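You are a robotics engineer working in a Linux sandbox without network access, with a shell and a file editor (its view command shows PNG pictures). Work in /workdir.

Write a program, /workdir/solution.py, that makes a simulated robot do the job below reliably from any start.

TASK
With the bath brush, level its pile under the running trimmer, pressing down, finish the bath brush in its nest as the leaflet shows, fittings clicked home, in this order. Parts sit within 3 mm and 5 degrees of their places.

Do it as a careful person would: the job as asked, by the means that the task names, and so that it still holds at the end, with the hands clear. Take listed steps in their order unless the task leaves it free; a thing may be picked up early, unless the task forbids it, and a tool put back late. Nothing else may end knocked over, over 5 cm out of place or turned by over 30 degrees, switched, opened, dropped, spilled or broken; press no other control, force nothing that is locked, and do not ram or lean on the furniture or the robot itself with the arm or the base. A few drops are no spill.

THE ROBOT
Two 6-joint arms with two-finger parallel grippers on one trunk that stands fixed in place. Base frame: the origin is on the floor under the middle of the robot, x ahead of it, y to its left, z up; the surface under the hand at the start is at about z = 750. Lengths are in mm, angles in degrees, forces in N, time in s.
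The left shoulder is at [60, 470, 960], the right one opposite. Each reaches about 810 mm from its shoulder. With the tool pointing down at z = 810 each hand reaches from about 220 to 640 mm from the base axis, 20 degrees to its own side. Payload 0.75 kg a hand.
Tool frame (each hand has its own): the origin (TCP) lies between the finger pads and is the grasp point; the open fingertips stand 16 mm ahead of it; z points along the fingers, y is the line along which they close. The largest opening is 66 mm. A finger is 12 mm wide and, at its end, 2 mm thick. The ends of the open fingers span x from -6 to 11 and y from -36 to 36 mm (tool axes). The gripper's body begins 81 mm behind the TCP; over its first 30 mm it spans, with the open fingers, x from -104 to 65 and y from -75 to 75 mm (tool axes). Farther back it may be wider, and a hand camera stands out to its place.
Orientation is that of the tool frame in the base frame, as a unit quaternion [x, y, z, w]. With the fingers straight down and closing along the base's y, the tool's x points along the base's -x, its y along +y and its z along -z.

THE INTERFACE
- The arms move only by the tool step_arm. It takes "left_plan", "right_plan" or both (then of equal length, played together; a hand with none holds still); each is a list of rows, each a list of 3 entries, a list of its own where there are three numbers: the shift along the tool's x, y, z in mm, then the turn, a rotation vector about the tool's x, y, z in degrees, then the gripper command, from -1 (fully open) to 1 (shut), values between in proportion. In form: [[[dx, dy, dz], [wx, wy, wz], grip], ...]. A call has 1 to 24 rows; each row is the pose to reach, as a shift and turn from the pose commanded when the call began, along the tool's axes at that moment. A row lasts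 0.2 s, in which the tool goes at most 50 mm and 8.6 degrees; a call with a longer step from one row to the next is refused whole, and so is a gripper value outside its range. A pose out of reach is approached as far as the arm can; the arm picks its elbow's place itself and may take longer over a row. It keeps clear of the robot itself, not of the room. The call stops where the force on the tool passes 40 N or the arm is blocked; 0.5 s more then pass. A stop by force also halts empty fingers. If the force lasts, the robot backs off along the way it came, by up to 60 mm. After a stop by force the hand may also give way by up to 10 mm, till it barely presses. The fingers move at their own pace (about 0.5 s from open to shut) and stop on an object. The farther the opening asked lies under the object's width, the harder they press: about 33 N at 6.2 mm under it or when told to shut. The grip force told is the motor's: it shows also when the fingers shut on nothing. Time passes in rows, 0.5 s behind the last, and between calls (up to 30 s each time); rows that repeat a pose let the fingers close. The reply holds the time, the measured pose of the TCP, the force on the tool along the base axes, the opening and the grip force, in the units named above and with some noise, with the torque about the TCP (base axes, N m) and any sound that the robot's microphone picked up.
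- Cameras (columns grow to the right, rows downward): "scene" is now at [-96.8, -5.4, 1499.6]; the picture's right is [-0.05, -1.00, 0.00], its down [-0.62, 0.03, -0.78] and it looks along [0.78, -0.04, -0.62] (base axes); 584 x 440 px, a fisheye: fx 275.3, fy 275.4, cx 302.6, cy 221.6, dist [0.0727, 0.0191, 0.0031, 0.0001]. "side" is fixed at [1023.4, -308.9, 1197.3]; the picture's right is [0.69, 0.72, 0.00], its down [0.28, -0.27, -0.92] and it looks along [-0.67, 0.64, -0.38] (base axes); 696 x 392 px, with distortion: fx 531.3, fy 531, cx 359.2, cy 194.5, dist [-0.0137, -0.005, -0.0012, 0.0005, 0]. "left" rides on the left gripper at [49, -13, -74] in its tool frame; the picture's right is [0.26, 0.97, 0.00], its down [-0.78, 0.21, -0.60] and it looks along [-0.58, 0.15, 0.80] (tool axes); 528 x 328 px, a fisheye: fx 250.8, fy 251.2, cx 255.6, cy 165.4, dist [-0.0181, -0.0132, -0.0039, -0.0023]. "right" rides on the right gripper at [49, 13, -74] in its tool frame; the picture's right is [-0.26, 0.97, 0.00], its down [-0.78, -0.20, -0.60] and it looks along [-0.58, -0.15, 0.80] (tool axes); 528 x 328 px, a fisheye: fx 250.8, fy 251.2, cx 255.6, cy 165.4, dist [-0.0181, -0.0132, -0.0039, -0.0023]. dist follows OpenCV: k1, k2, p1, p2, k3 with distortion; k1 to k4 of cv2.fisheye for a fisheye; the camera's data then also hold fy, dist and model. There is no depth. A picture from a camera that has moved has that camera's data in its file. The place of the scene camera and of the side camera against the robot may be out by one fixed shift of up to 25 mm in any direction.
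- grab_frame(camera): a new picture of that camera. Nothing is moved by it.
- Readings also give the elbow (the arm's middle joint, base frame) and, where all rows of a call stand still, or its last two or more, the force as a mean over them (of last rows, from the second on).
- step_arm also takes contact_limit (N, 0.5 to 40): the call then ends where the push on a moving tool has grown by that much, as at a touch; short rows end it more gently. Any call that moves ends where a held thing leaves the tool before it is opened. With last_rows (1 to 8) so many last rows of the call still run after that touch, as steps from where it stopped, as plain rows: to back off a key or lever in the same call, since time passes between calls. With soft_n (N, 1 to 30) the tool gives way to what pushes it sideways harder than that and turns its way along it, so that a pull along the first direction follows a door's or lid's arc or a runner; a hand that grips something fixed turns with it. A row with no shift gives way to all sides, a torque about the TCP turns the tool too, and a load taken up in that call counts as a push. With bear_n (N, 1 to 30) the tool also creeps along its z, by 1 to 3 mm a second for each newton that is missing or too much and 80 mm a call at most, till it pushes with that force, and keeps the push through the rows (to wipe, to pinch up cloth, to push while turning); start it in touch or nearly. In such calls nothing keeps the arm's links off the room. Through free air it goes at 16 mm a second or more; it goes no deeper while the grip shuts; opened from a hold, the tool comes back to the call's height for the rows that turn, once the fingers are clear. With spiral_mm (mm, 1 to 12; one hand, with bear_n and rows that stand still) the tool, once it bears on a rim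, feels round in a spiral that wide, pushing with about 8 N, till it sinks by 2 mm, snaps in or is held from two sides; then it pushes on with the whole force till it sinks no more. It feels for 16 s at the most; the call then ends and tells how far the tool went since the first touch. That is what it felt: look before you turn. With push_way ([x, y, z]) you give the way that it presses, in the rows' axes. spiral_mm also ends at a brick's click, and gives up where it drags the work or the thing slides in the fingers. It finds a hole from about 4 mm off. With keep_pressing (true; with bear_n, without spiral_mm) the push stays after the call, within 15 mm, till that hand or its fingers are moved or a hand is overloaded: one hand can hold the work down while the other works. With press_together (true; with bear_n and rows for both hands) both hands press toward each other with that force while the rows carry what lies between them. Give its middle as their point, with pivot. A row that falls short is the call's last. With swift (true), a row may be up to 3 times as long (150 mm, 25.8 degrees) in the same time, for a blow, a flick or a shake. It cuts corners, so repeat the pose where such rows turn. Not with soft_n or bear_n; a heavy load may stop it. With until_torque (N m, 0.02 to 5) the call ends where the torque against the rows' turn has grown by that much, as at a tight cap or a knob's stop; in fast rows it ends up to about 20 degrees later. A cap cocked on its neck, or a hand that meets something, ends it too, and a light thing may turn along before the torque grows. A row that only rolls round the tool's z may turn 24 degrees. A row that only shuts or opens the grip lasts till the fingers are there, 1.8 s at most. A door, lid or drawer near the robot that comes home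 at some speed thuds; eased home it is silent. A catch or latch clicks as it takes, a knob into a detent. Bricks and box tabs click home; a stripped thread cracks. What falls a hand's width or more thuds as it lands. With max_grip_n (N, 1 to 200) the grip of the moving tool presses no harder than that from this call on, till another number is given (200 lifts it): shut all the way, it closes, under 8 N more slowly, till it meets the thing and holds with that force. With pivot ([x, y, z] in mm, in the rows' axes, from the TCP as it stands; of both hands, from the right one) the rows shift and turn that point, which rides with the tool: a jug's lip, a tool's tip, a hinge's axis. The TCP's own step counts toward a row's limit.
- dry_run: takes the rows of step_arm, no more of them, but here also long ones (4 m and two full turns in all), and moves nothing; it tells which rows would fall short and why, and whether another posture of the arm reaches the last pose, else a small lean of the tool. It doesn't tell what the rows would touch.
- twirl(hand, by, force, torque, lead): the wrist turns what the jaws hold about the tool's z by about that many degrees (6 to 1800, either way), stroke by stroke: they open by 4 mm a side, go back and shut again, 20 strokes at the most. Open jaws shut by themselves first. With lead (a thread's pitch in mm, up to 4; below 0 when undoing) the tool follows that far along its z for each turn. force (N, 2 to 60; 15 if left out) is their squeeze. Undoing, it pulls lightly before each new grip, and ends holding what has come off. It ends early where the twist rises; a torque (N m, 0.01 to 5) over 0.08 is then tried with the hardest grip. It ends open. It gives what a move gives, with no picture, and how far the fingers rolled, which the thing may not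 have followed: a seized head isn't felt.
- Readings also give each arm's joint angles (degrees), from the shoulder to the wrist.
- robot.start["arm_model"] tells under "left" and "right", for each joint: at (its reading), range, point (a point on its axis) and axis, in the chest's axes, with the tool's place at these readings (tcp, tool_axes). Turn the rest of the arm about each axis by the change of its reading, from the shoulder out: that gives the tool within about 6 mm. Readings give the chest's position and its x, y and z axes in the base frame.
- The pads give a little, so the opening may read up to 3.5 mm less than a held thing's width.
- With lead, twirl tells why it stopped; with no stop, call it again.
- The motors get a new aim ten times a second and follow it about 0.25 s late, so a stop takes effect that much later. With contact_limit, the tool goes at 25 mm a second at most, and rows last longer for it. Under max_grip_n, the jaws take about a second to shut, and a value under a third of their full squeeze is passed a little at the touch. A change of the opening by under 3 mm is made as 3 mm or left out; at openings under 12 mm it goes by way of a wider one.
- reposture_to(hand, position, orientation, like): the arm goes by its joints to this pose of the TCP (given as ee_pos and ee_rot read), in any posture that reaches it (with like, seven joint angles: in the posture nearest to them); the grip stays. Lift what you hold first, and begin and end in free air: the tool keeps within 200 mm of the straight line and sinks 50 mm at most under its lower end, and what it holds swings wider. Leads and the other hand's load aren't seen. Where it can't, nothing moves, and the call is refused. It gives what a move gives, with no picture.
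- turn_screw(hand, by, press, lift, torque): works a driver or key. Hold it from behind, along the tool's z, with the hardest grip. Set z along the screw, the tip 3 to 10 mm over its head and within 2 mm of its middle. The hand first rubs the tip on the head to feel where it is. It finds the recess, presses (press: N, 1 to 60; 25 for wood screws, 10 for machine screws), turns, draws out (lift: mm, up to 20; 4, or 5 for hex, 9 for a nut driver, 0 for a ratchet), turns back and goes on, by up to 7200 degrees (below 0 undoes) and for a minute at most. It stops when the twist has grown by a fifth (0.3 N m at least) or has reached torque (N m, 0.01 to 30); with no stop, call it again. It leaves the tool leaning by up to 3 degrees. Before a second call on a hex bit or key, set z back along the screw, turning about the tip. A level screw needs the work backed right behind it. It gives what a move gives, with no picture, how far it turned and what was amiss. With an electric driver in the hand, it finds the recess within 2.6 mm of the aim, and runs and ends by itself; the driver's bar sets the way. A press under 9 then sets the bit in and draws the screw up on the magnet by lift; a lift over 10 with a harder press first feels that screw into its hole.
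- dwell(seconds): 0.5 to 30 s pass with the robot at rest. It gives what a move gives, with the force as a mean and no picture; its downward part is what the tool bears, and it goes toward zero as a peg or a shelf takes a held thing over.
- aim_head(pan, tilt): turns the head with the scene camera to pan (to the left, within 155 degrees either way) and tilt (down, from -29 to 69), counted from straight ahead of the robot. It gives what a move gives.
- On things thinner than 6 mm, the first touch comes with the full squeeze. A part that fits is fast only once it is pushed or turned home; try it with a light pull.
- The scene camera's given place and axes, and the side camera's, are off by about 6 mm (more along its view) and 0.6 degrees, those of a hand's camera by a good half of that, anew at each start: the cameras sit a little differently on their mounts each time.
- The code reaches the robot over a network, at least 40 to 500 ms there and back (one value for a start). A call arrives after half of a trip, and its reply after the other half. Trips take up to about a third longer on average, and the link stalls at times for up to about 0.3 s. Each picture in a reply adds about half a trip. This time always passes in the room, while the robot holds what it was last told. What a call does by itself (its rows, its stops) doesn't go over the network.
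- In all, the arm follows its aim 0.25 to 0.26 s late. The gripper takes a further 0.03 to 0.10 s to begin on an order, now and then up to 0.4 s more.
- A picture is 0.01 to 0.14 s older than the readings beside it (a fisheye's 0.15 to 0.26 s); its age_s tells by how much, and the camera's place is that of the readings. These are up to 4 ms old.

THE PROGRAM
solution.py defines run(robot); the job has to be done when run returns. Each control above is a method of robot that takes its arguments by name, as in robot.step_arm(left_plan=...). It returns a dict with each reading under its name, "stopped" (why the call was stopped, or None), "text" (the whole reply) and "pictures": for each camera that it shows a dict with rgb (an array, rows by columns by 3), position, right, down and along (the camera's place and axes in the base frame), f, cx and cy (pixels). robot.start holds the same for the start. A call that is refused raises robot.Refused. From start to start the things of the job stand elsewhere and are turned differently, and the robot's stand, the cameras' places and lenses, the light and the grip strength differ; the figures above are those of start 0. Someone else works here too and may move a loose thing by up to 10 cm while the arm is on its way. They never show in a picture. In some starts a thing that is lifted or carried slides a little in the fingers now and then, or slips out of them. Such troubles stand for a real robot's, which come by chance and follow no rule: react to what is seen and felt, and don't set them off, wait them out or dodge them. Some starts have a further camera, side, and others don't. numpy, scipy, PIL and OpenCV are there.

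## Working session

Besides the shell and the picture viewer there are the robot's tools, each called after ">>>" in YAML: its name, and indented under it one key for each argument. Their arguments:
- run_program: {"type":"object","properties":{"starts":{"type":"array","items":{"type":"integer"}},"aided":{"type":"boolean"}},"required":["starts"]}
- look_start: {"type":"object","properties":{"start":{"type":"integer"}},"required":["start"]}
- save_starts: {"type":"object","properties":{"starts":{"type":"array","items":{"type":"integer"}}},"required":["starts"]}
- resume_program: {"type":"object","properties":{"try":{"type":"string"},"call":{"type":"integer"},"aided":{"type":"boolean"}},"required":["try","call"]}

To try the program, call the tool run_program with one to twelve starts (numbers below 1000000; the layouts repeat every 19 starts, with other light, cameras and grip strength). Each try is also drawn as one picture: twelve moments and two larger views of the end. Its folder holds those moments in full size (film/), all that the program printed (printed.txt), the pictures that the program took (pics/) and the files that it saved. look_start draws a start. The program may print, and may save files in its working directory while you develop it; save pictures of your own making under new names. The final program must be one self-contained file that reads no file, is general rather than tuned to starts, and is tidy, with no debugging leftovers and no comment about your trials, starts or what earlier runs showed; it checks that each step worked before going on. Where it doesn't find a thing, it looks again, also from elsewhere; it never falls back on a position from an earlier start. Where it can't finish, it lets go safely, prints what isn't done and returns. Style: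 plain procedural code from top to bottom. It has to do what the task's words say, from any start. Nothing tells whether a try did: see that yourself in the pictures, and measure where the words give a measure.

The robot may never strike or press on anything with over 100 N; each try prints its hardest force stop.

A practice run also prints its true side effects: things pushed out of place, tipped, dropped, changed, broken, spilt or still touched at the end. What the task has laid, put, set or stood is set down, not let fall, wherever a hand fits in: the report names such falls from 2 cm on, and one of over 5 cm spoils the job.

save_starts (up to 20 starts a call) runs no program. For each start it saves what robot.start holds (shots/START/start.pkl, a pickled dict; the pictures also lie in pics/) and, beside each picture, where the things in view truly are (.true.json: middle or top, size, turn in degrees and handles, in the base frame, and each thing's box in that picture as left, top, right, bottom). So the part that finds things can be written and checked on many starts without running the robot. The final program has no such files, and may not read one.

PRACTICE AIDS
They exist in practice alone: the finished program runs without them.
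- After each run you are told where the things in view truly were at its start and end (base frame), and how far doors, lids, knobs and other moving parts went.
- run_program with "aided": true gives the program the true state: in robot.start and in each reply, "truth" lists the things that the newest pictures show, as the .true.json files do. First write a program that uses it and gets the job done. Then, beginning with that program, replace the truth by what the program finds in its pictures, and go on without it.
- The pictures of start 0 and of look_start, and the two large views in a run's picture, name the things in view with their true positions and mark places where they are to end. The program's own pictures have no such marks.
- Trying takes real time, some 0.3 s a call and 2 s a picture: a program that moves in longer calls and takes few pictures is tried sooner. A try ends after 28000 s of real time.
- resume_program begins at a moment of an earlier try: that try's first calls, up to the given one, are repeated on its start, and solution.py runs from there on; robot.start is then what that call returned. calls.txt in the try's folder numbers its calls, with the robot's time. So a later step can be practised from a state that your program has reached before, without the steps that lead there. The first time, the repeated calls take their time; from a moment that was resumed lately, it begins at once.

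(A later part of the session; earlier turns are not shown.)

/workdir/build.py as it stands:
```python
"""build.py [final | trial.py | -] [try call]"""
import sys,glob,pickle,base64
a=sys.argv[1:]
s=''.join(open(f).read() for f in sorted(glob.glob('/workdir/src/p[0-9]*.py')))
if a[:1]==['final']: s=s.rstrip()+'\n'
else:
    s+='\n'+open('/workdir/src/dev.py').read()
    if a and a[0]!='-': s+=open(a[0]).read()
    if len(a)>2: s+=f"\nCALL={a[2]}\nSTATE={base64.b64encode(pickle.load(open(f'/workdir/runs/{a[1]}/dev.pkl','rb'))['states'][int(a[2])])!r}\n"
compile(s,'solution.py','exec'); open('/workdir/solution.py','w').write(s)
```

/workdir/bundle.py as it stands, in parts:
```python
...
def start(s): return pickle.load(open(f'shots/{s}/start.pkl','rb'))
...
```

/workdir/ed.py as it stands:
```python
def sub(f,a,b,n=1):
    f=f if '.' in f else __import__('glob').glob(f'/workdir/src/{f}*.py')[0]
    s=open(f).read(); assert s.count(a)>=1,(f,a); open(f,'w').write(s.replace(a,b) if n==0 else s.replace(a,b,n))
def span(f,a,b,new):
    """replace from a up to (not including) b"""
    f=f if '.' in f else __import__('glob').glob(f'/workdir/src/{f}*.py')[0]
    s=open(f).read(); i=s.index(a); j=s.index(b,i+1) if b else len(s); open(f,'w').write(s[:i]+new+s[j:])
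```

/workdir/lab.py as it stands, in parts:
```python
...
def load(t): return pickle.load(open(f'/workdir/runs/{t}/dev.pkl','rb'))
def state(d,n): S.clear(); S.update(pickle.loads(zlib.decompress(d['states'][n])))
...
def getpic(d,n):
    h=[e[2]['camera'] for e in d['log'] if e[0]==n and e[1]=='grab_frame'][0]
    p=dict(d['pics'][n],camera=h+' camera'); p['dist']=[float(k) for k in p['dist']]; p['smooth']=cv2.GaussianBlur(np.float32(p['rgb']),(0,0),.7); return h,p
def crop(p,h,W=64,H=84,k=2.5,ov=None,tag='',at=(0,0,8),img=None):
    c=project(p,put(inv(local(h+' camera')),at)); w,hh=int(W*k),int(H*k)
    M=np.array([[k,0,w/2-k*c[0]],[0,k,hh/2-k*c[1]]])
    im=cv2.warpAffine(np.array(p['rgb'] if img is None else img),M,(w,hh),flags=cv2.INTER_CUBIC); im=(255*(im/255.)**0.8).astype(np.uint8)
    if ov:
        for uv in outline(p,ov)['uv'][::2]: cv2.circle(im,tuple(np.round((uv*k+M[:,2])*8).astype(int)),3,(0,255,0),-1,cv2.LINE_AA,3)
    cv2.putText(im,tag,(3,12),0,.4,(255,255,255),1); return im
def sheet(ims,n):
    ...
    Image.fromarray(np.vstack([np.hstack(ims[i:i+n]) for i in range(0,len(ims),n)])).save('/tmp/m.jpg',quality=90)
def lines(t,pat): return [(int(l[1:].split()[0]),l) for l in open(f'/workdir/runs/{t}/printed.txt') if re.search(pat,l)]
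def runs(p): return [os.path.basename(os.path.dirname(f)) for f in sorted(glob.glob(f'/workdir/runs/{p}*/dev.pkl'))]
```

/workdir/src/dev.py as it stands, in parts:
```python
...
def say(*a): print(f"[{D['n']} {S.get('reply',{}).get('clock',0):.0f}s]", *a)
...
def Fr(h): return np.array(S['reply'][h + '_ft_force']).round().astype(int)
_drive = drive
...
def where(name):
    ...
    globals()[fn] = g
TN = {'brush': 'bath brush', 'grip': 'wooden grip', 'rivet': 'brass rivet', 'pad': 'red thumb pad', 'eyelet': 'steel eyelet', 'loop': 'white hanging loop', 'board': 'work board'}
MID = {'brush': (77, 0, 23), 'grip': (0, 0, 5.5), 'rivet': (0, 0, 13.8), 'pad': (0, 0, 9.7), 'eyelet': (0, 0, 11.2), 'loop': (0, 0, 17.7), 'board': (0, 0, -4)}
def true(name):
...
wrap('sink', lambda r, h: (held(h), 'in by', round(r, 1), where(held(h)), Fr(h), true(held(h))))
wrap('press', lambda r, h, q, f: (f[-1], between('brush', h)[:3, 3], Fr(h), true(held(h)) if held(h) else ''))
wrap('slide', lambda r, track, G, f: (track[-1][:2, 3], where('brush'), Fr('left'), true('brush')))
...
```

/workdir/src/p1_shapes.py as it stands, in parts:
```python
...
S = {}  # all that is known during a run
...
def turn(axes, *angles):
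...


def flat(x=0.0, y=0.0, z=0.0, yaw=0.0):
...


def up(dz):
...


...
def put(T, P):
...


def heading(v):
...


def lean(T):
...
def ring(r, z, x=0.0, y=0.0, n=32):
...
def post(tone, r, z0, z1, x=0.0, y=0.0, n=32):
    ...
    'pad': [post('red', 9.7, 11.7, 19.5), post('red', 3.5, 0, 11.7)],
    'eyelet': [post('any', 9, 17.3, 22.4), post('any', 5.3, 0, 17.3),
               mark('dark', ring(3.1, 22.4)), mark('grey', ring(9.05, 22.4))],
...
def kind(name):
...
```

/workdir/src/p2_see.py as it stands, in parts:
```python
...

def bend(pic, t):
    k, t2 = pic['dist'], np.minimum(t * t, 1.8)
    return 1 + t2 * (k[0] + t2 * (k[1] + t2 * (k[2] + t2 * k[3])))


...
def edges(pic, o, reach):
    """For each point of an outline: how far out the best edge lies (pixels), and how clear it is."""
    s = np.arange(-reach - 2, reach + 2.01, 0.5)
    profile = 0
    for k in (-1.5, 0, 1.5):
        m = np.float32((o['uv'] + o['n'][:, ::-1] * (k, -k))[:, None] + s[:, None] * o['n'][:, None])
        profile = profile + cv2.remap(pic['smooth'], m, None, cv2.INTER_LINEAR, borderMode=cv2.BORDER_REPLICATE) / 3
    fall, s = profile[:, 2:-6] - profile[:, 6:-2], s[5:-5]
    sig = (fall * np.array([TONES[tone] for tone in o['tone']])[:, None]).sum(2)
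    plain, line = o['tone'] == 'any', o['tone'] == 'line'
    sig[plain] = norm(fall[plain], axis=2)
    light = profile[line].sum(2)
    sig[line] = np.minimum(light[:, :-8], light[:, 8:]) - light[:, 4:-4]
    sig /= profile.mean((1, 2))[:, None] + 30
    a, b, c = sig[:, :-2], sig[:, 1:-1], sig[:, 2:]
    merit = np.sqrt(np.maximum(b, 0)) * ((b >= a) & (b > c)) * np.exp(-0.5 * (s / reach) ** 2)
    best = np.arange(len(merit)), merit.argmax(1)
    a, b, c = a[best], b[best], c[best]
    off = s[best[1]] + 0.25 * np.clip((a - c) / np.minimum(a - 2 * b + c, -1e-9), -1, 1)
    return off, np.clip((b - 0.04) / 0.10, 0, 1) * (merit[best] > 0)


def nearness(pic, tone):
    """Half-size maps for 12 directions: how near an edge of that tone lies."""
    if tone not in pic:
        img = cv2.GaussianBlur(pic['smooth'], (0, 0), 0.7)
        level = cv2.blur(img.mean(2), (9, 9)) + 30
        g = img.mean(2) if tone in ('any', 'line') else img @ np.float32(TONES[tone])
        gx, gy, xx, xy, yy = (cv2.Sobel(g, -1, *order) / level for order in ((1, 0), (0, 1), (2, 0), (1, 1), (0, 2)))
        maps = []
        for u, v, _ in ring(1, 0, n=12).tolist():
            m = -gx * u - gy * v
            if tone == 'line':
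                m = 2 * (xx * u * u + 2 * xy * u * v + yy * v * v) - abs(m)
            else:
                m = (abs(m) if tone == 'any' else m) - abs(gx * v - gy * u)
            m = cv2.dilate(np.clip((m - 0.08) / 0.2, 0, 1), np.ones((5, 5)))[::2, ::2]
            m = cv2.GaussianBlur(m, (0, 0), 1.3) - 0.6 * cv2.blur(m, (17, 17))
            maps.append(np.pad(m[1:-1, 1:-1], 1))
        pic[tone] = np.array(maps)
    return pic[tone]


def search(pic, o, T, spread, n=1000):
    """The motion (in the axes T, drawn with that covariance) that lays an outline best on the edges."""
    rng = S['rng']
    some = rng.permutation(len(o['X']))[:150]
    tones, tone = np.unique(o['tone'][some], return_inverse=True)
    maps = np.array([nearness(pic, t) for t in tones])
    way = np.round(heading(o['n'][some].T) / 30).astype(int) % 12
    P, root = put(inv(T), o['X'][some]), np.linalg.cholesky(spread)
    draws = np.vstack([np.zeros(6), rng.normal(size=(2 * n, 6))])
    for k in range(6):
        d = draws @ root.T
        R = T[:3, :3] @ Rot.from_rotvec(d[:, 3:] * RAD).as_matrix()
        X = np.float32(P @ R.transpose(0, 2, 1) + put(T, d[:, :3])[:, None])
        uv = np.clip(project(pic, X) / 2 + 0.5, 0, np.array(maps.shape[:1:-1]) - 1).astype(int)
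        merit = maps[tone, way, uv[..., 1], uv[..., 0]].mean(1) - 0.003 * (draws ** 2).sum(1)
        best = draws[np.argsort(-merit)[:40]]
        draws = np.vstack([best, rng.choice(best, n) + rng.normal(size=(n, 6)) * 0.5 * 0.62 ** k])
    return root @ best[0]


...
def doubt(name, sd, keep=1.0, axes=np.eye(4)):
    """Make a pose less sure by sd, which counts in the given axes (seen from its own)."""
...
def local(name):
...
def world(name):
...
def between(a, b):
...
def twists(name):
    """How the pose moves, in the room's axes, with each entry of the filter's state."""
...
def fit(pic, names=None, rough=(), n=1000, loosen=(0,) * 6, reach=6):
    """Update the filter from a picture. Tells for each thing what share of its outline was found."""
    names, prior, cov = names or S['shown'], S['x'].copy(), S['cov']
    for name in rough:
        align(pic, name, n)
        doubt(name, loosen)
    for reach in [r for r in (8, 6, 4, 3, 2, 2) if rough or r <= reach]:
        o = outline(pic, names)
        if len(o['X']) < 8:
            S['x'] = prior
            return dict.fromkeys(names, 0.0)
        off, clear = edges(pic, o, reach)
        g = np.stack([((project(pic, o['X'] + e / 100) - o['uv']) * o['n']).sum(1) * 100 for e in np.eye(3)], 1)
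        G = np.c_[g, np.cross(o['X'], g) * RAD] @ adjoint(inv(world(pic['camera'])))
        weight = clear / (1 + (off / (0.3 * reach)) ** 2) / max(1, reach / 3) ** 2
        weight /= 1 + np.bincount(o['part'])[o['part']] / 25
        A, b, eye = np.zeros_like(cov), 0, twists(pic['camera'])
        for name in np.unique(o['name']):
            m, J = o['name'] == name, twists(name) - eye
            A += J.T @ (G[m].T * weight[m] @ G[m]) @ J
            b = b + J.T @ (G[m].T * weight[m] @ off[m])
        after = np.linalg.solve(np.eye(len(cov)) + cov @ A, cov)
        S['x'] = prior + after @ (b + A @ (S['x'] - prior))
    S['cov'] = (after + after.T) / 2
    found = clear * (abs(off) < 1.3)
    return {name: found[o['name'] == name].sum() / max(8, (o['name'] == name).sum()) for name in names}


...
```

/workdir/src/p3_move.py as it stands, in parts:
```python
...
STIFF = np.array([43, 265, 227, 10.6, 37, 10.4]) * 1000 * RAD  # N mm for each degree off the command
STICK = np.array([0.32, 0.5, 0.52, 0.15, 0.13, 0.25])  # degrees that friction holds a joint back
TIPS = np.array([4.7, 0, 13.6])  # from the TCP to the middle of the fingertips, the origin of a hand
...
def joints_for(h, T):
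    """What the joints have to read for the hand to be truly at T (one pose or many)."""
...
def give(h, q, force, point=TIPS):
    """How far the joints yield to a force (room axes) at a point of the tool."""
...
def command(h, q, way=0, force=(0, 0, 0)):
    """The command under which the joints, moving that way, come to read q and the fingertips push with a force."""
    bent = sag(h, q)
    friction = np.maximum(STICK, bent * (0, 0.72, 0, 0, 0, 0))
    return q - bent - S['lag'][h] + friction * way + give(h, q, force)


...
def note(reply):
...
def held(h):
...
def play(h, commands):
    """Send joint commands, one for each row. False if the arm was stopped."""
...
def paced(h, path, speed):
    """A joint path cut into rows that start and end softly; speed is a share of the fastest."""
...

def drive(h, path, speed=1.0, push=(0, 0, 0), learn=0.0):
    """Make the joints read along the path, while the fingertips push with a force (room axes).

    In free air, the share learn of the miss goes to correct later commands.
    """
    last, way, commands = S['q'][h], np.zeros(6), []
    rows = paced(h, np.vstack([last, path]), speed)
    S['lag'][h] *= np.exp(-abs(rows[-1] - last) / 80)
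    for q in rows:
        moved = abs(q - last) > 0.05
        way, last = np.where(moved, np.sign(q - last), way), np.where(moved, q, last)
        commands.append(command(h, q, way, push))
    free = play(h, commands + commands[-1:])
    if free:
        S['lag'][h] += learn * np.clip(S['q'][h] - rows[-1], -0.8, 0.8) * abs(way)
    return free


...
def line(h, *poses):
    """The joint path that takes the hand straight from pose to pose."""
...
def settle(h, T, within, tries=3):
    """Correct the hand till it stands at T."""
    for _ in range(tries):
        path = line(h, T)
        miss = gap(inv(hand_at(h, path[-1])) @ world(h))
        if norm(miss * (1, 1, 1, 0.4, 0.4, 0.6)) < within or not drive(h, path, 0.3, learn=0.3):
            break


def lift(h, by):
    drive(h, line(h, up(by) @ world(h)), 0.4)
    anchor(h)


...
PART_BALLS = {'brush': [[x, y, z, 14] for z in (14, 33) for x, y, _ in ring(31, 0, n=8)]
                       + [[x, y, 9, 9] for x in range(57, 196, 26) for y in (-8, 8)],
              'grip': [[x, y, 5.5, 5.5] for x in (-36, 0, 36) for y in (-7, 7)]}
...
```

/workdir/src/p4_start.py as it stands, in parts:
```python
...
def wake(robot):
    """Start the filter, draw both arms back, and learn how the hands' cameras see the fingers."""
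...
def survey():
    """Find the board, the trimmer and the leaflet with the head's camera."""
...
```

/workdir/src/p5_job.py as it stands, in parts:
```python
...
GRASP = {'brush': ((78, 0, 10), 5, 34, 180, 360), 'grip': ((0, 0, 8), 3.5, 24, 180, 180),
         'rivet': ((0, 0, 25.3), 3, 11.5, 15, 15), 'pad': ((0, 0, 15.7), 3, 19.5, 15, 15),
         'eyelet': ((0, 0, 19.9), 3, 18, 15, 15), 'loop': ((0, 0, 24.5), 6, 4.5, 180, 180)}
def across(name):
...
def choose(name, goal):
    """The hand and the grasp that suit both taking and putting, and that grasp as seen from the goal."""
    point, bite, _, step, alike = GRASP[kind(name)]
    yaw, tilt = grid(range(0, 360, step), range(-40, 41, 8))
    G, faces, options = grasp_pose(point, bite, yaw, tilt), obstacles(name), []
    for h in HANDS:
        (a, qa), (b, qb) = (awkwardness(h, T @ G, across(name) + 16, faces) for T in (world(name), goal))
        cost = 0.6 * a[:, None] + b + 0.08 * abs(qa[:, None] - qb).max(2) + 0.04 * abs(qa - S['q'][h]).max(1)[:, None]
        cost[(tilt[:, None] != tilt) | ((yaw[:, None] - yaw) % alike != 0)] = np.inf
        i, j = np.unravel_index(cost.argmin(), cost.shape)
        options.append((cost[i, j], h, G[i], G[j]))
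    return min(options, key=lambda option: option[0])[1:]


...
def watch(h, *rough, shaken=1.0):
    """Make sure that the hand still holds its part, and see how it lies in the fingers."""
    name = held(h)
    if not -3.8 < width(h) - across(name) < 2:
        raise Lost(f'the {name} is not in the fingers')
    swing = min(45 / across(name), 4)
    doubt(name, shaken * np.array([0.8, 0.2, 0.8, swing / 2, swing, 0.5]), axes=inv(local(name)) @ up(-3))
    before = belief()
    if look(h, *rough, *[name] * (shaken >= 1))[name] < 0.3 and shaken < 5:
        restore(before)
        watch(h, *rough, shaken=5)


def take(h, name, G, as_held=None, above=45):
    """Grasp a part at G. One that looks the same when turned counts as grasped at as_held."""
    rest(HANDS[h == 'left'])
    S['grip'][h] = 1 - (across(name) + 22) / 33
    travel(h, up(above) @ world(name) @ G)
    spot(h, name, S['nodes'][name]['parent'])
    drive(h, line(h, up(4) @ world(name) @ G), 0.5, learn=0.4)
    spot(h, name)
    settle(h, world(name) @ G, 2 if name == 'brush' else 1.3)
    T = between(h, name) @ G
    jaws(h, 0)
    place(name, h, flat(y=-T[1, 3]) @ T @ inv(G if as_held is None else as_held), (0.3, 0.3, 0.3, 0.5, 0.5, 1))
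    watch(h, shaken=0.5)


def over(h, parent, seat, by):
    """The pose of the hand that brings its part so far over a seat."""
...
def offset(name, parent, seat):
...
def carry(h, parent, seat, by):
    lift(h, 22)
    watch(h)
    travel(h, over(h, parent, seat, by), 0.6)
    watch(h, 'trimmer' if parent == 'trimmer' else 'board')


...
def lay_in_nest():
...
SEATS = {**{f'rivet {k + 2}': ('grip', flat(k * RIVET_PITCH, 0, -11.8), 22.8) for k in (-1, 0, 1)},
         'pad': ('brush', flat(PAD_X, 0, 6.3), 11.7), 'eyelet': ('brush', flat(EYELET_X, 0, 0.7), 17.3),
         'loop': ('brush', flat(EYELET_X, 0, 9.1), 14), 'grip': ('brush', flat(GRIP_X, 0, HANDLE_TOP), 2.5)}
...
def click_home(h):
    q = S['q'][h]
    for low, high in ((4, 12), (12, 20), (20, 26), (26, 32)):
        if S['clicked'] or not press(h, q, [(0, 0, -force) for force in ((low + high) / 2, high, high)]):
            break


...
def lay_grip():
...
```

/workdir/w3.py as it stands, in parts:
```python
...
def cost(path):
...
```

View /tmp/m.jpg

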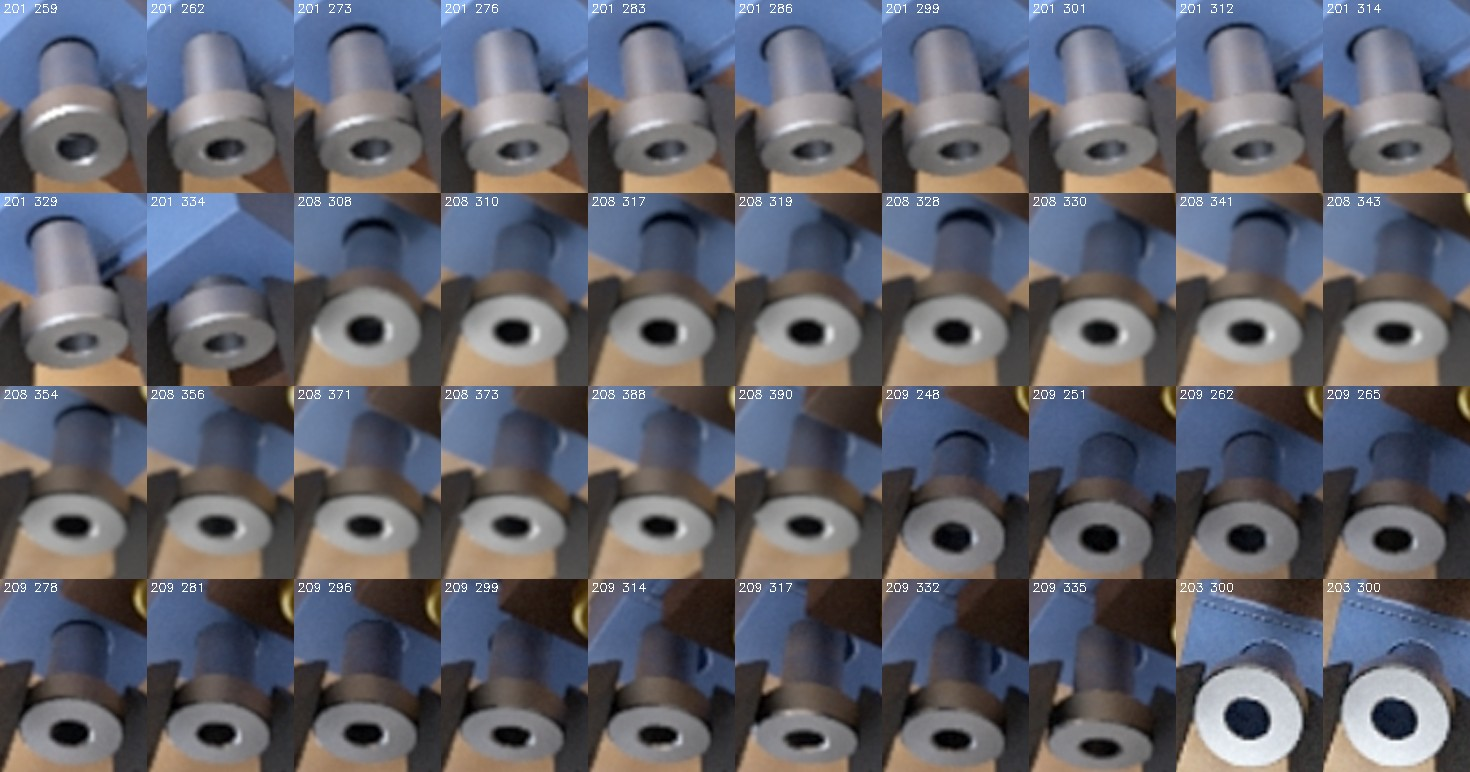

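```bash
cd /workdir && python - <<'E'
from ed import *
span('p2','TONES =','def bend','''# A thing stands out from what lies behind it in one of these mixes of red, green and blue.
TONES = {'any': [(0, 0, 0)], 'line': [(0, 0, 0)], 'dark': [(-.5, -.5, -.5)], 'light': [(.3, .5, .7)],
         'blue': [(-1, 0, 1)], 'wood': [(1, 0, -1)], 'brown': [(0, -1, -.6)], 'red': [(1, -1, 0)],
         'green': [(-1.5, 1.5, 0)], 'grey': [(-1, 0, 1.3)], 'brass': [(.6, .3, -1.7), (.5, .1, 0)],
         'steel': [(1.6, 0, -.8), (.3, .5, .7)]}


''')
sub('p2',"""    sig = (fall * np.array([TONES[tone] for tone in o['tone']])[:, None]).sum(2)
""","""    sig = (np.array([(TONES[tone] * 2)[:2] for tone in o['tone']]) @ fall.transpose(0, 2, 1)).max(1)
""")
span('p2',"        g = img.mean(2) if tone","def search","""        g = img @ np.float32([(1 / 3,) * 3] if tone in ('any', 'line') else TONES[tone]).T
        gx, gy, xx, xy, yy = (np.atleast_3d(cv2.Sobel(g, -1, *order)) / level[..., None]
                              for order in ((1, 0), (0, 1), (2, 0), (1, 1), (0, 2)))
        maps = []
        for u, v, _ in ring(1, 0, n=12).tolist():
            m = -gx * u - gy * v
            if tone == 'line':
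                m = 2 * (xx * u * u + 2 * xy * u * v + yy * v * v) - abs(m)
            else:
                m = (abs(m) if tone == 'any' else m) - abs(gx * v - gy * u)
            m = cv2.dilate(np.clip((m.max(2) - 0.08) / 0.2, 0, 1), np.ones((5, 5)))[::2, ::2]
            m = cv2.GaussianBlur(m, (0, 0), 1.3) - 0.6 * cv2.blur(m, (17, 17))
            maps.append(np.pad(m[1:-1, 1:-1], 1))
        pic[tone] = np.array(maps)
    return pic[tone]


""")
sub('p2',"""        for name in np.unique(o['name']):
            m, J = o['name'] == name, twists(name) - eye
            A += J.T @ (G[m].T * weight[m] @ G[m]) @ J
            b = b + J.T @ (G[m].T * weight[m] @ off[m])
""","""        for name in np.unique(o['name']):
            m, J = o['name'] == name, twists(name) - eye
            # Blur and glare shift all edges of a part alike.
            alike = (o['part'][m] == o['part'][m, None]) * weight[m]
            GW = G[m].T * weight[m] @ (np.eye(m.sum()) - alike / (alike.sum(1, keepdims=True) + 3))
            A += J.T @ GW @ G[m] @ J
            b = b + J.T @ GW @ off[m]
""")
sub('p1',"post('any', 5.3, 0, 17.3)","post('steel', 5.3, 0, 17.3)")
E
cat > rp.py <<'E'
"""replay held-part tracking on logged pictures: rp.py run pattern [show]"""
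exec(open('lab.py').read())
if os.path.exists('rp_extra.py'): exec(open('rp_extra.py').read())
TN={'grip':'wooden grip','rivet':'brass rivet','pad':'red thumb pad','eyelet':'steel eyelet','loop':'white hanging loop','brush':'bath brush'}
ims=[]; ERR=[]; Z=[]
for t in runs(sys.argv[1]):
    d=load(t); ends=[n for n,l in lines(t,r'\] jaws')]+[10**4]; sinks={n for n,l in lines(t,'> sink')}
    for n0,l in lines(t,r'> take \w+ ('+sys.argv[2]+')'):
        n0-=1; state(d,n0); h=l.split()[4]; name=held(h); n1=min(n for n in ends if n>n0); out=[]; k=0; zs=[]; dz=local(name)[2,3]
        for e in d['log']:
            if not n0<e[0]<min(n1,n0+50) or e[1]=='drive': continue
            if e[1]!='grab_frame': note(e[3]); continue
            class R:
                def grab_frame(s,camera): return dict(e[3],pictures={camera:d['pics'][e[0]]})
            S['robot']=R()
            if k==1:
                for loose in ('brush','grip'): doubt(loose,(.7,.7,.1,.1,.1,.4))
            try: watch(h,*['board']*(k==2),shaken=1 if k<3 or e[0]-1 in sinks else .35)
            except Lost: break
            T=world(name); tr=min([x for x in e[3]['truth'] if x['name']==TN[kind(name)]] or [dict(centre=T[:3,3],tilt=np.nan)],key=lambda x:norm(x['centre']-T[:3,3]))
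            le=lean(between('board',name)); out.append(f"{le:.0f}/{tr.get('tilt') or 0}"); ERR.append(le-(tr.get('tilt') or 0))
            if e[0]-1 in sinks and tr['centre'][2]>{'rivet':807,'eyelet':794}.get(kind(name),900): zs.append(round(offset(name,*SEATS[name][:2])[2]-SEATS[name][2],1).item())
            if k in (2,3,4) and len(sys.argv)>3: ims.append(crop(getpic(d,e[0])[1],h,ov=[name],tag=f'{t[-3:]} {e[0]}',k=2.6,W=46,H=70,at=(0,0,9)))
            k+=1
        Z+=zs
        if len(sys.argv)<4: print(t[-3:],name,' '.join(out[:11]),'y %.1f'%put(local(name),GRASP[kind(name)][0])[1],'z',zs)
ERR=np.array(ERR); print('tilt err rms',np.sqrt(np.nanmean(ERR**2)).round(2),'>3:',(abs(ERR)>3).mean().round(3),'z',np.mean(Z).round(2),np.std(Z).round(2))
if ims: sheet(ims[:60],12)
E
export OPENBLAS_NUM_THREADS=1; time python rp.py 039 'rivet|eyelet|pad|loop'
```

```text
200 rivet 1 1/1 1/1 5/4 5/4 4/3 4/3 4/3 4/3 4/2 3/2 1/1 y -0.1 z [-0.7, -0.3]
200 rivet 2 1/1 2/2 2/1 1/1 2/1 1/2 1/1 2/2 2/1 2/2 1/2 y 0.1 z [-0.9, -1.0]
201 rivet 1 1/0 2/0 4/5 2/2 3/3 4/4 5/4 6/5 6/5 7/5 7/5 y 0.2 z []
201 rivet 2 1/0 3/0 2/4 3/4 4/5 2/4 2/4 2/4 3/5 3/4 3/17 y 0.0 z [-2.7]
201 rivet 3 1/2 2/2 2/1 1/0 3/2 2/1 1/2 y -0.1 z []
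201 pad 1/1 2/1 1/1 0/2 0/2 1/2 1/2 1/2 1/2 y -0.0 z []
201 eyelet 1/0 1/0 0/1 0/1 0/1 3/9 4/7 1/3 0/2 0/1 0/1 y -0.1 z [-1.6, -1.0, -0.6]
201 loop 1/3 1/1 0/0 0/0 0/0 1/1 0/1 0/1 0/1 0/2 2/2 y 0.1 z []
202 rivet 1 1/1 2/0 2/3 2/3 2/3 2/3 3/4 3/4 3/4 2/4 3/6 y -0.1 z []
202 rivet 2 2/1 2/1 3/3 2/3 2/4 3/4 3/3 3/3 3/3 4/3 5/3 y -0.2 z []
202 rivet 3 1/2 2/2 15/14 13/13 16/15 17/16 17/16 16/17 17/17 17/16 18/17 y -0.2 z [-1.2, -1.0, -2.1]
203 rivet 1 1/2 2/2 3/3 6/5 7/6 8/6 8/6 8/6 8/6 8/6 7/7 y -0.3 z []
203 rivet 2 1/2 3/2 7/9 6/7 6/7 6/7 6/6 6/7 6/6 6/6 5/6 y -0.3 z []
203 rivet 3 1/2 3/2 6/7 7/7 6/6 6/6 6/6 6/6 6/6 6/6 7/6 y -0.1 z [-1.5]
203 pad 0/0 1/0 2/0 0/1 1/1 1/1 1/1 1/1 1/1 1/2 1/2 y -0.1 z []
203 eyelet 2/10 3/9 2/8 3/8 3/7 3/7 4/7 4/7 5/7 4/6 4/3 y 0.4 z []
203 loop 2/1 3/1 1/3 0/4 1/3 0/3 0/3 0/3 1/3 0/3 1/0 y 0.3 z []
204 rivet 1 0/1 2/1 1/0 1/1 3/2 3/3 5/4 5/4 5/4 5/4 7/5 y 0.2 z [0.4, 0.5, 1.3]
205 rivet 1 2/3 4/3 3/3 2/3 3/3 2/3 3/3 3/3 2/2 2/2 3/2 y 0.2 z []
205 rivet 2 1/1 2/1 3/3 3/4 3/4 3/4 3/4 3/4 3/4 3/4 3/3 y 0.2 z []
205 rivet 3 1/2 1/2 3/3 3/3 3/4 3/4 2/4 2/4 2/4 3/4 5/10 y 0.2 z [-2.9, -2.9]
207 rivet 1 2/0 1/0 8/8 5/5 4/4 5/4 5/4 4/4 4/3 4/3 3/3 y -0.0 z []
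207 rivet 2 3/1 5/2 6/5 6/5 6/4 5/4 5/4 6/4 5/4 6/4 7/9 y 0.4 z [0.2, -0.6]
208 rivet 1 2/2 3/3 3/4 3/5 3/5 4/6 3/5 3/5 3/6 4/6 3/9 y -0.2 z [-0.4]
208 rivet 2 1/0 2/0 4/5 1/1 0/1 1/2 0/1 2/2 2/2 2/1 1/1 y -0.1 z []
208 rivet 3 3/2 3/2 8/5 9/5 10/5 10/5 11/6 11/5 10/4 11/5 14/11 y 0.1 z [-0.9]
208 pad 0/0 2/0 1/1 1/1 0/0 0/0 0/1 0/1 0/1 0/1 1/2 y -0.1 z []
208 eyelet 0/0 1/0 1/0 0/1 0/1 1/1 0/1 0/1 1/1 1/1 3/4 y -0.0 z [0.1, 0.0, 0.1]
209 rivet 1 1/1 3/3 3/3 2/3 2/3 2/3 2/3 2/3 3/3 3/3 3/3 y 0.1 z []
209 rivet 2 1/2 1/2 2/2 2/2 2/2 2/2 2/3 2/2 2/2 2/2 3/2 y -0.0 z []
209 rivet 3 1/1 4/2 3/2 3/2 3/3 2/3 3/3 3/3 3/3 3/3 3/2 y 0.0 z []
209 pad 1/5 1/4 1/5 1/4 1/4 1/4 1/5 y -0.2 z []
209 eyelet 1/0 1/0 1/1 0/0 1/1 1/2 1/2 1/1 1/1 1/0 1/1 y 0.2 z [-1.2, -1.9, -1.7]
tilt err rms 2.12 >3: 0.104 z -0.91 1.03
real	1m52.280s
user	1m51.676s
sys	0m0.375s
```

```bash
cd /workdir && python - <<'E'
from ed import *
span('p3','def drive','def line','''def follow(h, rows, forces):
    """Make the joints read these rows, while the fingertips push with these forces (room axes)."""
    last, way, commands = S['q'][h], np.zeros(6), []
    for q, force in zip(rows, forces):
        pull = q + give(h, q, force)
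        moved = abs(pull - last) > 0.05
        way, last = np.where(moved, np.sign(pull - last), way), np.where(moved, pull, last)
        commands.append(command(h, q, way, force))
    return play(h, commands + commands[-1:])


def drive(h, path, speed=1.0, push=(0, 0, 0), learn=0.0):
    """Go along a joint path. In free air, the share learn of the miss goes to correct later commands."""
    rows = paced(h, np.vstack([S['q'][h], path]), speed)
    S['lag'][h] *= np.exp(-abs(rows[-1] - S['q'][h]) / 150)
    free = follow(h, rows, [push] * len(rows))
    if free:
        S['lag'][h] += learn * np.clip(S['q'][h] - rows[-1], -0.8, 0.8)
    return free


def press(h, q, *forces):
    """Bear down on what the hand touches when its joints read q."""
    return follow(h, [q] * len(forces), [(0, 0, -force) for force in forces])


''')
sub('p3','learn=0.3','learn=0.15',0); sub('p5','learn=0.3','learn=0.15',0); sub('p5','learn=0.4','learn=0.15',0)
sub('p3',"""def lift(h, by):
    drive(h, line(h, up(by) @ world(h)), 0.4)""","""def lift(h, by):
    drive(h, line(h, up(by) @ world(h)), 0.1 if held(h) else 0.4)""")
sub('p3',"STICK = np.array([0.32, 0.5, 0.52, 0.15, 0.13, 0.25])","STICK = np.array([0.31, 0.5, 0.46, 0.14, 0.11, 0.3])")
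sub('p3',"(0, 0.72, 0, 0, 0, 0)","(0, 0.65, 0, 0, 0, 0)")
sub('p5',"press(h, q, [(0, 0, -force) for force in ((low + high) / 2, high, high)])","press(h, q, (low + high) / 2, high)")
sub('p5',"""    swing = min(45 / across(name), 4)
    doubt(name, shaken * np.array([0.8, 0.2, 0.8, swing / 2, swing, 0.5]), axes""","""    swing = 5 if GRASP[kind(name)][3] < 180 else 1.5
    doubt(name, shaken * np.array([0.7, 0.15, 0.5, swing / 2, swing, 0.5]), axes""")
sub('p5',"    watch(h, shaken=0.5)\n","    watch(h)\n")
sub('p5',"        cost[(tilt[:, None] != tilt)","        cost += 2.2 * np.maximum(8 - tilt, 0) * (name not in PART_BALLS)\n        cost[(tilt[:, None] != tilt)")
sub('dev',"lambda r, h, q, f: (f[-1]","lambda r, h, q, *f: (f[-1]")
E
cat > x11.py <<'E'
def peck(h, cant, back, axis, wig):
    name = held(h); parent, seat, depth = SEATS[name]
    def P(s, z, a):
        mouth = world(parent) @ seat @ up(depth); A = flat(*mouth[:3, 3], heading(world(h)[:, axis]))
        return A @ flat(s, 0, z) @ turn('Y', a) @ inv(A) @ mouth @ inv(local(name))
    _drive(h, line(h, P(-back, 6, cant)), 0.3, learn=0.15); watch(h, shaken=0.5)
    u = flat(yaw=heading(world(h)[:, axis]))[:3, 0]; dn = np.array([0, 0, -1.])
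    st = [(-back, 4, cant, 0, 0), (-back, 2, cant, 0, 0), (-back, 0.5, cant, 0, 0), (-back, 0, cant, 0, 1), (-back, 0, cant, 0, 2)]
    if cant: st += [(-back / 2, 0, cant, .7, 2), (0, 0, cant, 1.4, 2), (0, 0, cant, 2, 2)] + [(0, -1.5 * t, cant - (cant + 1) * t, 1.5, 3) for t in (.2, .4, .6, .8, 1)] + [(0, -1.5, 0, 0, 3)]
    rows = list(joints_for(h, np.array([P(*s[:3]) for s in st]))); F = [s[3] * u + s[4] * dn for s in st]
    if wig: W = [*ring(wig * .6, -2, n=8), *ring(wig, -2, n=8), 2 * dn]; rows += rows[-1:] * len(W); F += W
    follow(h, rows, F); o1 = offset(name, parent, seat); _press(h, S['q'][h], 3, 6); o2 = offset(name, parent, seat)
    say('PECK', name, (cant, back, axis, wig), o1[:3] - (0, 0, depth), o2[:3] - (0, 0, depth), Fr(h), true(name).split('est')[0], where('brush')[[0, 1, 5]])
    watch(h); lift(h, depth + 11 - o2[2]); watch(h)
def _press(h, q, *forces): return follow(h, [q] * len(forces), [(0, 0, -force) for force in forces])
def aim(h, parent, seat, heights, within):
    for by in heights: drive(h, line(h, over(h, parent, seat, by)), 0.3, learn=0.15); watch(h, shaken=0.35)
def trial(robot):
    wake(robot); survey(); lay_in_nest()
    y = [t for t in robot.start['truth'] if t['name'] == 'work board'][0]['centre'][1]
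    name = 'rivet 1' if y < 40 else 'eyelet'
    if name != 'eyelet': lay_grip()
    parent, seat, depth = SEATS[name]
    h, G, as_held = choose(name, world(parent) @ seat); take(h, name, G, as_held); carry(h, parent, seat, depth + 14)
    for k in range(4):
        for v in ((0, 0, 0, 0), (0, 0, 0, 1.7), (10, 2 if name == 'eyelet' else 1, 1, 0), (10, 2 if name == 'eyelet' else 1, 0, 0)):
            doubt('brush', (0.7, 0.7, 0.1, 0.1, 0.1, 0.4)); peck(h, *v)
E
python build.py x11.py && OPENBLAS_NUM_THREADS=1 python - <<'E'
import pickle
E
```

```text
(no output)
```

>>> run_program:
  starts: [201,202,203,204,208,209]
  aided: true

```text
start 201: the program ran to its end; ended at 225 s after 140 calls; force stops 0; side effects: bath eyelet is still touched; picture: runs/042_start201/film.png
truly, at the start (base frame, mm): bath brush middle [460.0, 183.0, 789.0], turned -93.0 degrees; work board middle [404.0, 98.0, 762.0], turned -93.0 degrees; wooden grip middle [341.0, -44.0, 771.0], turned -93.0 degrees; brass rivet middle [414.0, 2.0, 780.0], turned -93.0 degrees; brass rivet middle [411.0, -48.0, 780.0], turned -93.0 degrees; brass rivet middle [408.0, -98.0, 780.0], turned -93.0 degrees; red thumb pad middle [469.0, -1.0, 776.0], turned -93.0 degrees; steel eyelet middle [466.0, -51.0, 777.0], turned -93.0 degrees; white hanging loop middle [463.0, -101.0, 784.0], turned -93.0 degrees; rough brush middle [585.0, 158.0, 773.0], turned -3.0 degrees; rough brush middle [646.0, 281.0, 911.0], turned 60.0 degrees; rough brush middle [644.0, 280.0, 865.0], turned 10.0 degrees; rough brush middle [642.0, 279.0, 819.0], turned -40.0 degrees; fibre wad middle [593.0, 37.0, 754.0]; fibre wad middle [583.0, -12.0, 754.0]; fibre wad middle [631.0, 78.0,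 755.0]
truly, at the end (base frame, mm): bath brush middle [353.0, 188.0, 797.0], turned -93.0 degrees; work board middle [404.0, 97.0, 762.0], turned -93.0 degrees; wooden grip middle [341.0, -45.0, 771.0], turned -93.0 degrees; brass rivet middle [414.0, 2.0, 780.0], turned -93.0 degrees; brass rivet middle [411.0, -48.0, 780.0], turned -93.0 degrees; brass rivet middle [409.0, -98.0, 780.0], turned -93.0 degrees; red thumb pad middle [469.0, -1.0, 776.0], turned -93.0 degrees; steel eyelet middle [346.0, 82.0, 807.0], turned -79.0 degrees; white hanging loop middle [464.0, -101.0, 784.0], turned -93.0 degrees; rough brush middle [585.0, 158.0, 773.0], turned -3.0 degrees; fibre wad middle [593.0, 37.0, 754.0]; fibre wad middle [583.0, -12.0, 754.0]; fibre wad middle [631.0, 78.0, 755.0]; matted fibre clump middle [630.0, 17.0, 761.0], turned -90.0 degrees; matted fibre clump middle [631.0, -39.0, 757.0], turned -90.0 degrees; matted fibre clump middle [651.0, 9.0, 763.0], turned -90.0 degrees

start 202: the program ran to its end; ended at 134 s after 97 calls; force stops 0; side effects: bath rivet is still touched; picture: runs/042_start202/film.png
truly, at the start (base frame, mm): bath brush middle [399.0, 119.0, 789.0], turned -91.0 degrees; work board middle [346.0, 32.0, 762.0], turned -91.0 degrees; wooden grip middle [288.0, -112.0, 771.0], turned -91.0 degrees; brass rivet middle [359.0, -63.0, 780.0], turned -91.0 degrees; brass rivet middle [358.0, -113.0, 780.0], turned -91.0 degrees; brass rivet middle [357.0, -163.0, 780.0], turned -91.0 degrees; red thumb pad middle [414.0, -64.0, 776.0], turned -91.0 degrees; steel eyelet middle [413.0, -114.0, 777.0], turned -91.0 degrees; white hanging loop middle [412.0, -164.0, 784.0], turned -91.0 degrees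; rough brush middle [596.0, 231.0, 911.0], turned 60.0 degrees; rough brush middle [547.0, 104.0, 773.0], turned -5.0 degrees; rough brush middle [594.0, 230.0, 865.0], turned 10.0 degrees; fibre wad middle [533.0, -62.0, 754.0]; fibre wad middle [543.0, -13.0, 754.0]; rough brush middle [592.0, 229.0, 819.0], turned -40.0 degrees; fibre wad middle [581.0, 28.0, 755.0]
truly, at the end (base frame, mm): bath brush middle [292.0, 119.0, 789.0], turned -91.0 degrees; work board middle [345.0, 32.0, 762.0], turned -91.0 degrees; wooden grip middle [291.0, 73.0, 791.0], turned -91.0 degrees; brass rivet middle [290.0, 99.0, 827.0], turned -73.0 degrees; brass rivet middle [358.0, -113.0, 780.0], turned -91.0 degrees; brass rivet middle [357.0, -163.0, 780.0], turned -91.0 degrees; red thumb pad middle [414.0, -64.0, 776.0], turned -91.0 degrees; steel eyelet middle [413.0, -114.0, 777.0], turned -91.0 degrees; white hanging loop middle [412.0, -164.0, 784.0], turned -91.0 degrees; rough brush middle [547.0, 104.0, 773.0], turned -5.0 degrees; fibre wad middle [543.0, -13.0, 754.0]; fibre wad middle [533.0, -62.0, 754.0]; fibre wad middle [581.0, 28.0, 755.0]; rough brush middle [592.0, 229.0, 819.0], turned -40.0 degrees; matted fibre clump middle [580.0, -33.0, 761.0], turned -90.0 degrees; rough brush middle [594.0, 230.0, 865.0], turned 10.0 degrees

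start 203: the program ran to its end; ended at 220 s after 167 calls; force stops 0; side effects: bath eyelet is still touched; picture: runs/042_start203/film.png
truly, at the start (base frame, mm): bath brush middle [368.0, 226.0, 789.0], turned -91.0 degrees; work board middle [315.0, 139.0, 762.0], turned -91.0 degrees; wooden grip middle [257.0, -5.0, 771.0], turned -91.0 degrees; brass rivet middle [328.0, 44.0, 780.0], turned -91.0 degrees; brass rivet middle [327.0, -6.0, 780.0], turned -91.0 degrees; brass rivet middle [326.0, -56.0, 780.0], turned -91.0 degrees; red thumb pad middle [383.0, 43.0, 776.0], turned -91.0 degrees; steel eyelet middle [382.0, -7.0, 777.0], turned -91.0 degrees; white hanging loop middle [381.0, -58.0, 784.0], turned -91.0 degrees; rough brush middle [546.0, 281.0, 911.0], turned 60.0 degrees; rough brush middle [544.0, 280.0, 865.0], turned 10.0 degrees; rough brush middle [542.0, 279.0, 819.0], turned -40.0 degrees; fibre wad middle [483.0, -12.0, 754.0]; fibre wad middle [493.0, 37.0, 754.0]; trimmed brush middle [537.0, 466.0, 869.0], turned 21.0 degrees; rough brush middle [539.0, 278.0, 773.0], turned -90.0 degrees
truly, at the end (base frame, mm): bath brush middle [261.0, 229.0, 789.0], turned -91.0 degrees; work board middle [315.0, 139.0, 762.0], turned -91.0 degrees; wooden grip middle [257.0, -5.0, 771.0], turned -91.0 degrees; brass rivet middle [328.0, 44.0, 780.0], turned -91.0 degrees; brass rivet middle [327.0, -6.0, 780.0], turned -91.0 degrees; brass rivet middle [326.0, -56.0, 780.0], turned -91.0 degrees; red thumb pad middle [383.0, 43.0, 776.0], turned -91.0 degrees; steel eyelet middle [257.0, 126.0, 807.0], turned -100.0 degrees; white hanging loop middle [381.0, -57.0, 784.0], turned -91.0 degrees; rough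 brush middle [510.0, 156.0, 773.0], turned -1.0 degrees; fibre wad middle [493.0, 37.0, 754.0]; fibre wad middle [483.0, -12.0, 754.0]; fibre wad middle [531.0, 78.0, 755.0]; matted fibre clump middle [530.0, 17.0, 761.0], turned -90.0 degrees; matted fibre clump middle [531.0, -39.0, 757.0], turned -90.0 degrees; matted fibre clump middle [564.0, 54.0, 767.0], turned -90.0 degrees

start 204: the program ran to its end; ended at 153 s after 118 calls; force stops 0; side effects: bath rivet is still touched; picture: runs/042_start204/film.png
truly, at the start (base frame, mm): bath brush middle [416.0, 61.0, 789.0], turned -88.0 degrees; work board middle [366.0, -29.0, 762.0], turned -88.0 degrees; wooden grip middle [315.0, -175.0, 771.0], turned -88.0 degrees; brass rivet middle [384.0, -123.0, 780.0], turned -88.0 degrees; brass rivet middle [385.0, -173.0, 780.0], turned -88.0 degrees; brass rivet middle [387.0, -223.0, 780.0], turned -88.0 degrees; red thumb pad middle [439.0, -122.0, 776.0], turned -88.0 degrees; steel eyelet middle [440.0, -172.0, 777.0], turned -88.0 degrees; white hanging loop middle [442.0, -222.0, 784.0], turned -88.0 degrees; rough brush middle [596.0, 181.0, 911.0], turned 60.0 degrees; rough brush middle [556.0, 57.0, 773.0], turned -2.0 degrees; rough brush middle [594.0, 180.0, 865.0], turned 10.0 degrees; fibre wad middle [603.0, -231.0, 757.0]; fibre wad middle [533.0, -112.0, 754.0]; fibre wad middle [593.0, -186.0, 756.0]; fibre wad middle [543.0, -63.0, 754.0]
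truly, at the end (base frame, mm): bath brush middle [309.0, 57.0, 789.0], turned -88.0 degrees; work board middle [366.0, -29.0, 762.0], turned -88.0 degrees; wooden grip middle [310.0, 9.0, 789.0], turned -88.0 degrees; brass rivet middle [300.0, 21.0, 824.0], turned -91.0 degrees; brass rivet middle [385.0, -173.0, 780.0], turned -88.0 degrees; brass rivet middle [387.0, -223.0, 780.0], turned -88.0 degrees; red thumb pad middle [439.0, -122.0, 776.0], turned -88.0 degrees; steel eyelet middle [440.0, -172.0, 777.0], turned -88.0 degrees; white hanging loop middle [442.0, -222.0, 784.0], turned -88.0 degrees; rough brush middle [556.0, 57.0, 773.0], turned -2.0 degrees; fibre wad middle [543.0, -63.0, 754.0]; fibre wad middle [533.0, -112.0, 754.0]; fibre wad middle [581.0, -22.0, 755.0]; matted fibre clump middle [580.0, -83.0, 761.0], turned -90.0 degrees; rough brush middle [592.0, 179.0, 819.0], turned -40.0 degrees; rough brush middle [594.0, 180.0, 865.0], turned 10.0 degrees

start 208: the program ran to its end; ended at 236 s after 167 calls; force stops 0; side effects: bath eyelet is still touched; picture: runs/042_start208/film.png
truly, at the start (base frame, mm): bath brush middle [451.0, 247.0, 789.0], turned -90.0 degrees; work board middle [399.0, 159.0, 762.0], turned -90.0 degrees; wooden grip middle [344.0, 14.0, 771.0], turned -90.0 degrees; brass rivet middle [414.0, 64.0, 780.0], turned -90.0 degrees; brass rivet middle [414.0, 14.0, 780.0], turned -90.0 degrees; brass rivet middle [414.0, -36.0, 780.0], turned -90.0 degrees; red thumb pad middle [469.0, 63.0, 776.0], turned -90.0 degrees; steel eyelet middle [469.0, 13.0, 777.0], turned -90.0 degrees; white hanging loop middle [469.0, -37.0, 784.0], turned -90.0 degrees; rough brush middle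 [646.0, 281.0, 911.0], turned 60.0 degrees; rough brush middle [644.0, 280.0, 865.0], turned 10.0 degrees; rough brush middle [642.0, 279.0, 819.0], turned -40.0 degrees; rough brush middle [599.0, 150.0, 773.0], turned 2.0 degrees; rough brush middle [639.0, 278.0, 773.0], turned -90.0 degrees; trimmed brush middle [636.0, 466.0, 869.0], turned 21.0 degrees; trimmed brush middle [635.0, 465.0, 835.0], turned -16.0 degrees
truly, at the end (base frame, mm): bath brush middle [344.0, 249.0, 789.0], turned -90.0 degrees; work board middle [399.0, 159.0, 762.0], turned -90.0 degrees; wooden grip middle [344.0, 14.0, 771.0], turned -90.0 degrees; brass rivet middle [414.0, 64.0, 780.0], turned -90.0 degrees; brass rivet middle [414.0, 14.0, 780.0], turned -90.0 degrees; brass rivet middle [414.0, -36.0, 780.0], turned -90.0 degrees; red thumb pad middle [469.0, 64.0, 776.0], turned -90.0 degrees; steel eyelet middle [342.0, 145.0, 806.0], turned -89.0 degrees; white hanging loop middle [469.0, -37.0, 784.0], turned -90.0 degrees; rough brush middle [599.0, 150.0, 773.0], turned 2.0 degrees; fibre wad middle [593.0, 37.0, 754.0]; fibre wad middle [583.0, -12.0, 754.0]; fibre wad middle [631.0, 78.0, 755.0]; matted fibre clump middle [630.0, 17.0, 761.0], turned -90.0 degrees; rough brush middle [642.0, 279.0, 819.0], turned -40.0 degrees; rough brush middle [639.0, 278.0, 773.0], turned -90.0 degrees

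start 209: the program ran to its end; ended at 233 s after 167 calls; force stops 0; side effects: bath eyelet is still touched; picture: runs/042_start209/film.png
truly, at the start (base frame, mm): bath brush middle [465.0, 252.0, 789.0], turned -89.0 degrees; work board middle [414.0, 163.0, 762.0], turned -89.0 degrees; wooden grip middle [362.0, 18.0, 771.0], turned -89.0 degrees; brass rivet middle [431.0, 69.0, 780.0], turned -89.0 degrees; brass rivet middle [432.0, 19.0, 780.0], turned -89.0 degrees; brass rivet middle [432.0, -31.0, 780.0], turned -89.0 degrees; red thumb pad middle [486.0, 70.0, 776.0], turned -89.0 degrees; steel eyelet middle [487.0, 20.0, 777.0], turned -89.0 degrees; white hanging loop middle [487.0, -31.0, 784.0], turned -89.0 degrees; rough brush middle [646.0, 331.0, 911.0], turned 60.0 degrees; rough brush middle [644.0, 330.0, 865.0], turned 10.0 degrees; rough brush middle [642.0, 329.0, 819.0], turned -40.0 degrees; rough brush middle [598.0, 205.0, 773.0], turned 0.0 degrees; trimmed brush middle [636.0, 516.0, 869.0], turned 21.0 degrees; clamp screw middle [772.0, 363.0, 1052.0], turned to 180.0 degrees (shut 0.0, open 180.0); rough brush middle [639.0, 328.0, 773.0], turned -90.0 degrees
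truly, at the end (base frame, mm): bath brush middle [357.0, 252.0, 789.0], turned -89.0 degrees; work board middle [414.0, 164.0, 762.0], turned -89.0 degrees; wooden grip middle [361.0, 18.0, 771.0], turned -89.0 degrees; brass rivet middle [431.0, 69.0, 780.0], turned -89.0 degrees; brass rivet middle [431.0, 19.0, 780.0], turned -89.0 degrees; brass rivet middle [432.0, -31.0, 780.0], turned -89.0 degrees; red thumb pad middle [486.0, 70.0, 776.0], turned -89.0 degrees; steel eyelet middle [357.0, 150.0, 807.0], turned -90.0 degrees; white hanging loop middle [487.0, -31.0, 784.0], turned -89.0 degrees; rough brush middle [598.0, 205.0, 773.0], turned 0.0 degrees; fibre wad middle [593.0, 87.0, 754.0]; fibre wad middle [583.0, 38.0, 754.0]; fibre wad middle [631.0, 128.0, 755.0]; matted fibre clump middle [630.0, 67.0, 761.0], turned -90.0 degrees; matted fibre clump middle [631.0, 11.0, 757.0], turned -90.0 degrees; matted fibre clump middle [651.0, 59.0, 763.0], turned -90.0 degrees
truly, parts that move: clamp screw turns from 0 (shut) to 180 (open) degrees: 180 at the start, 180 to 180 on the way, 180 at the end
```

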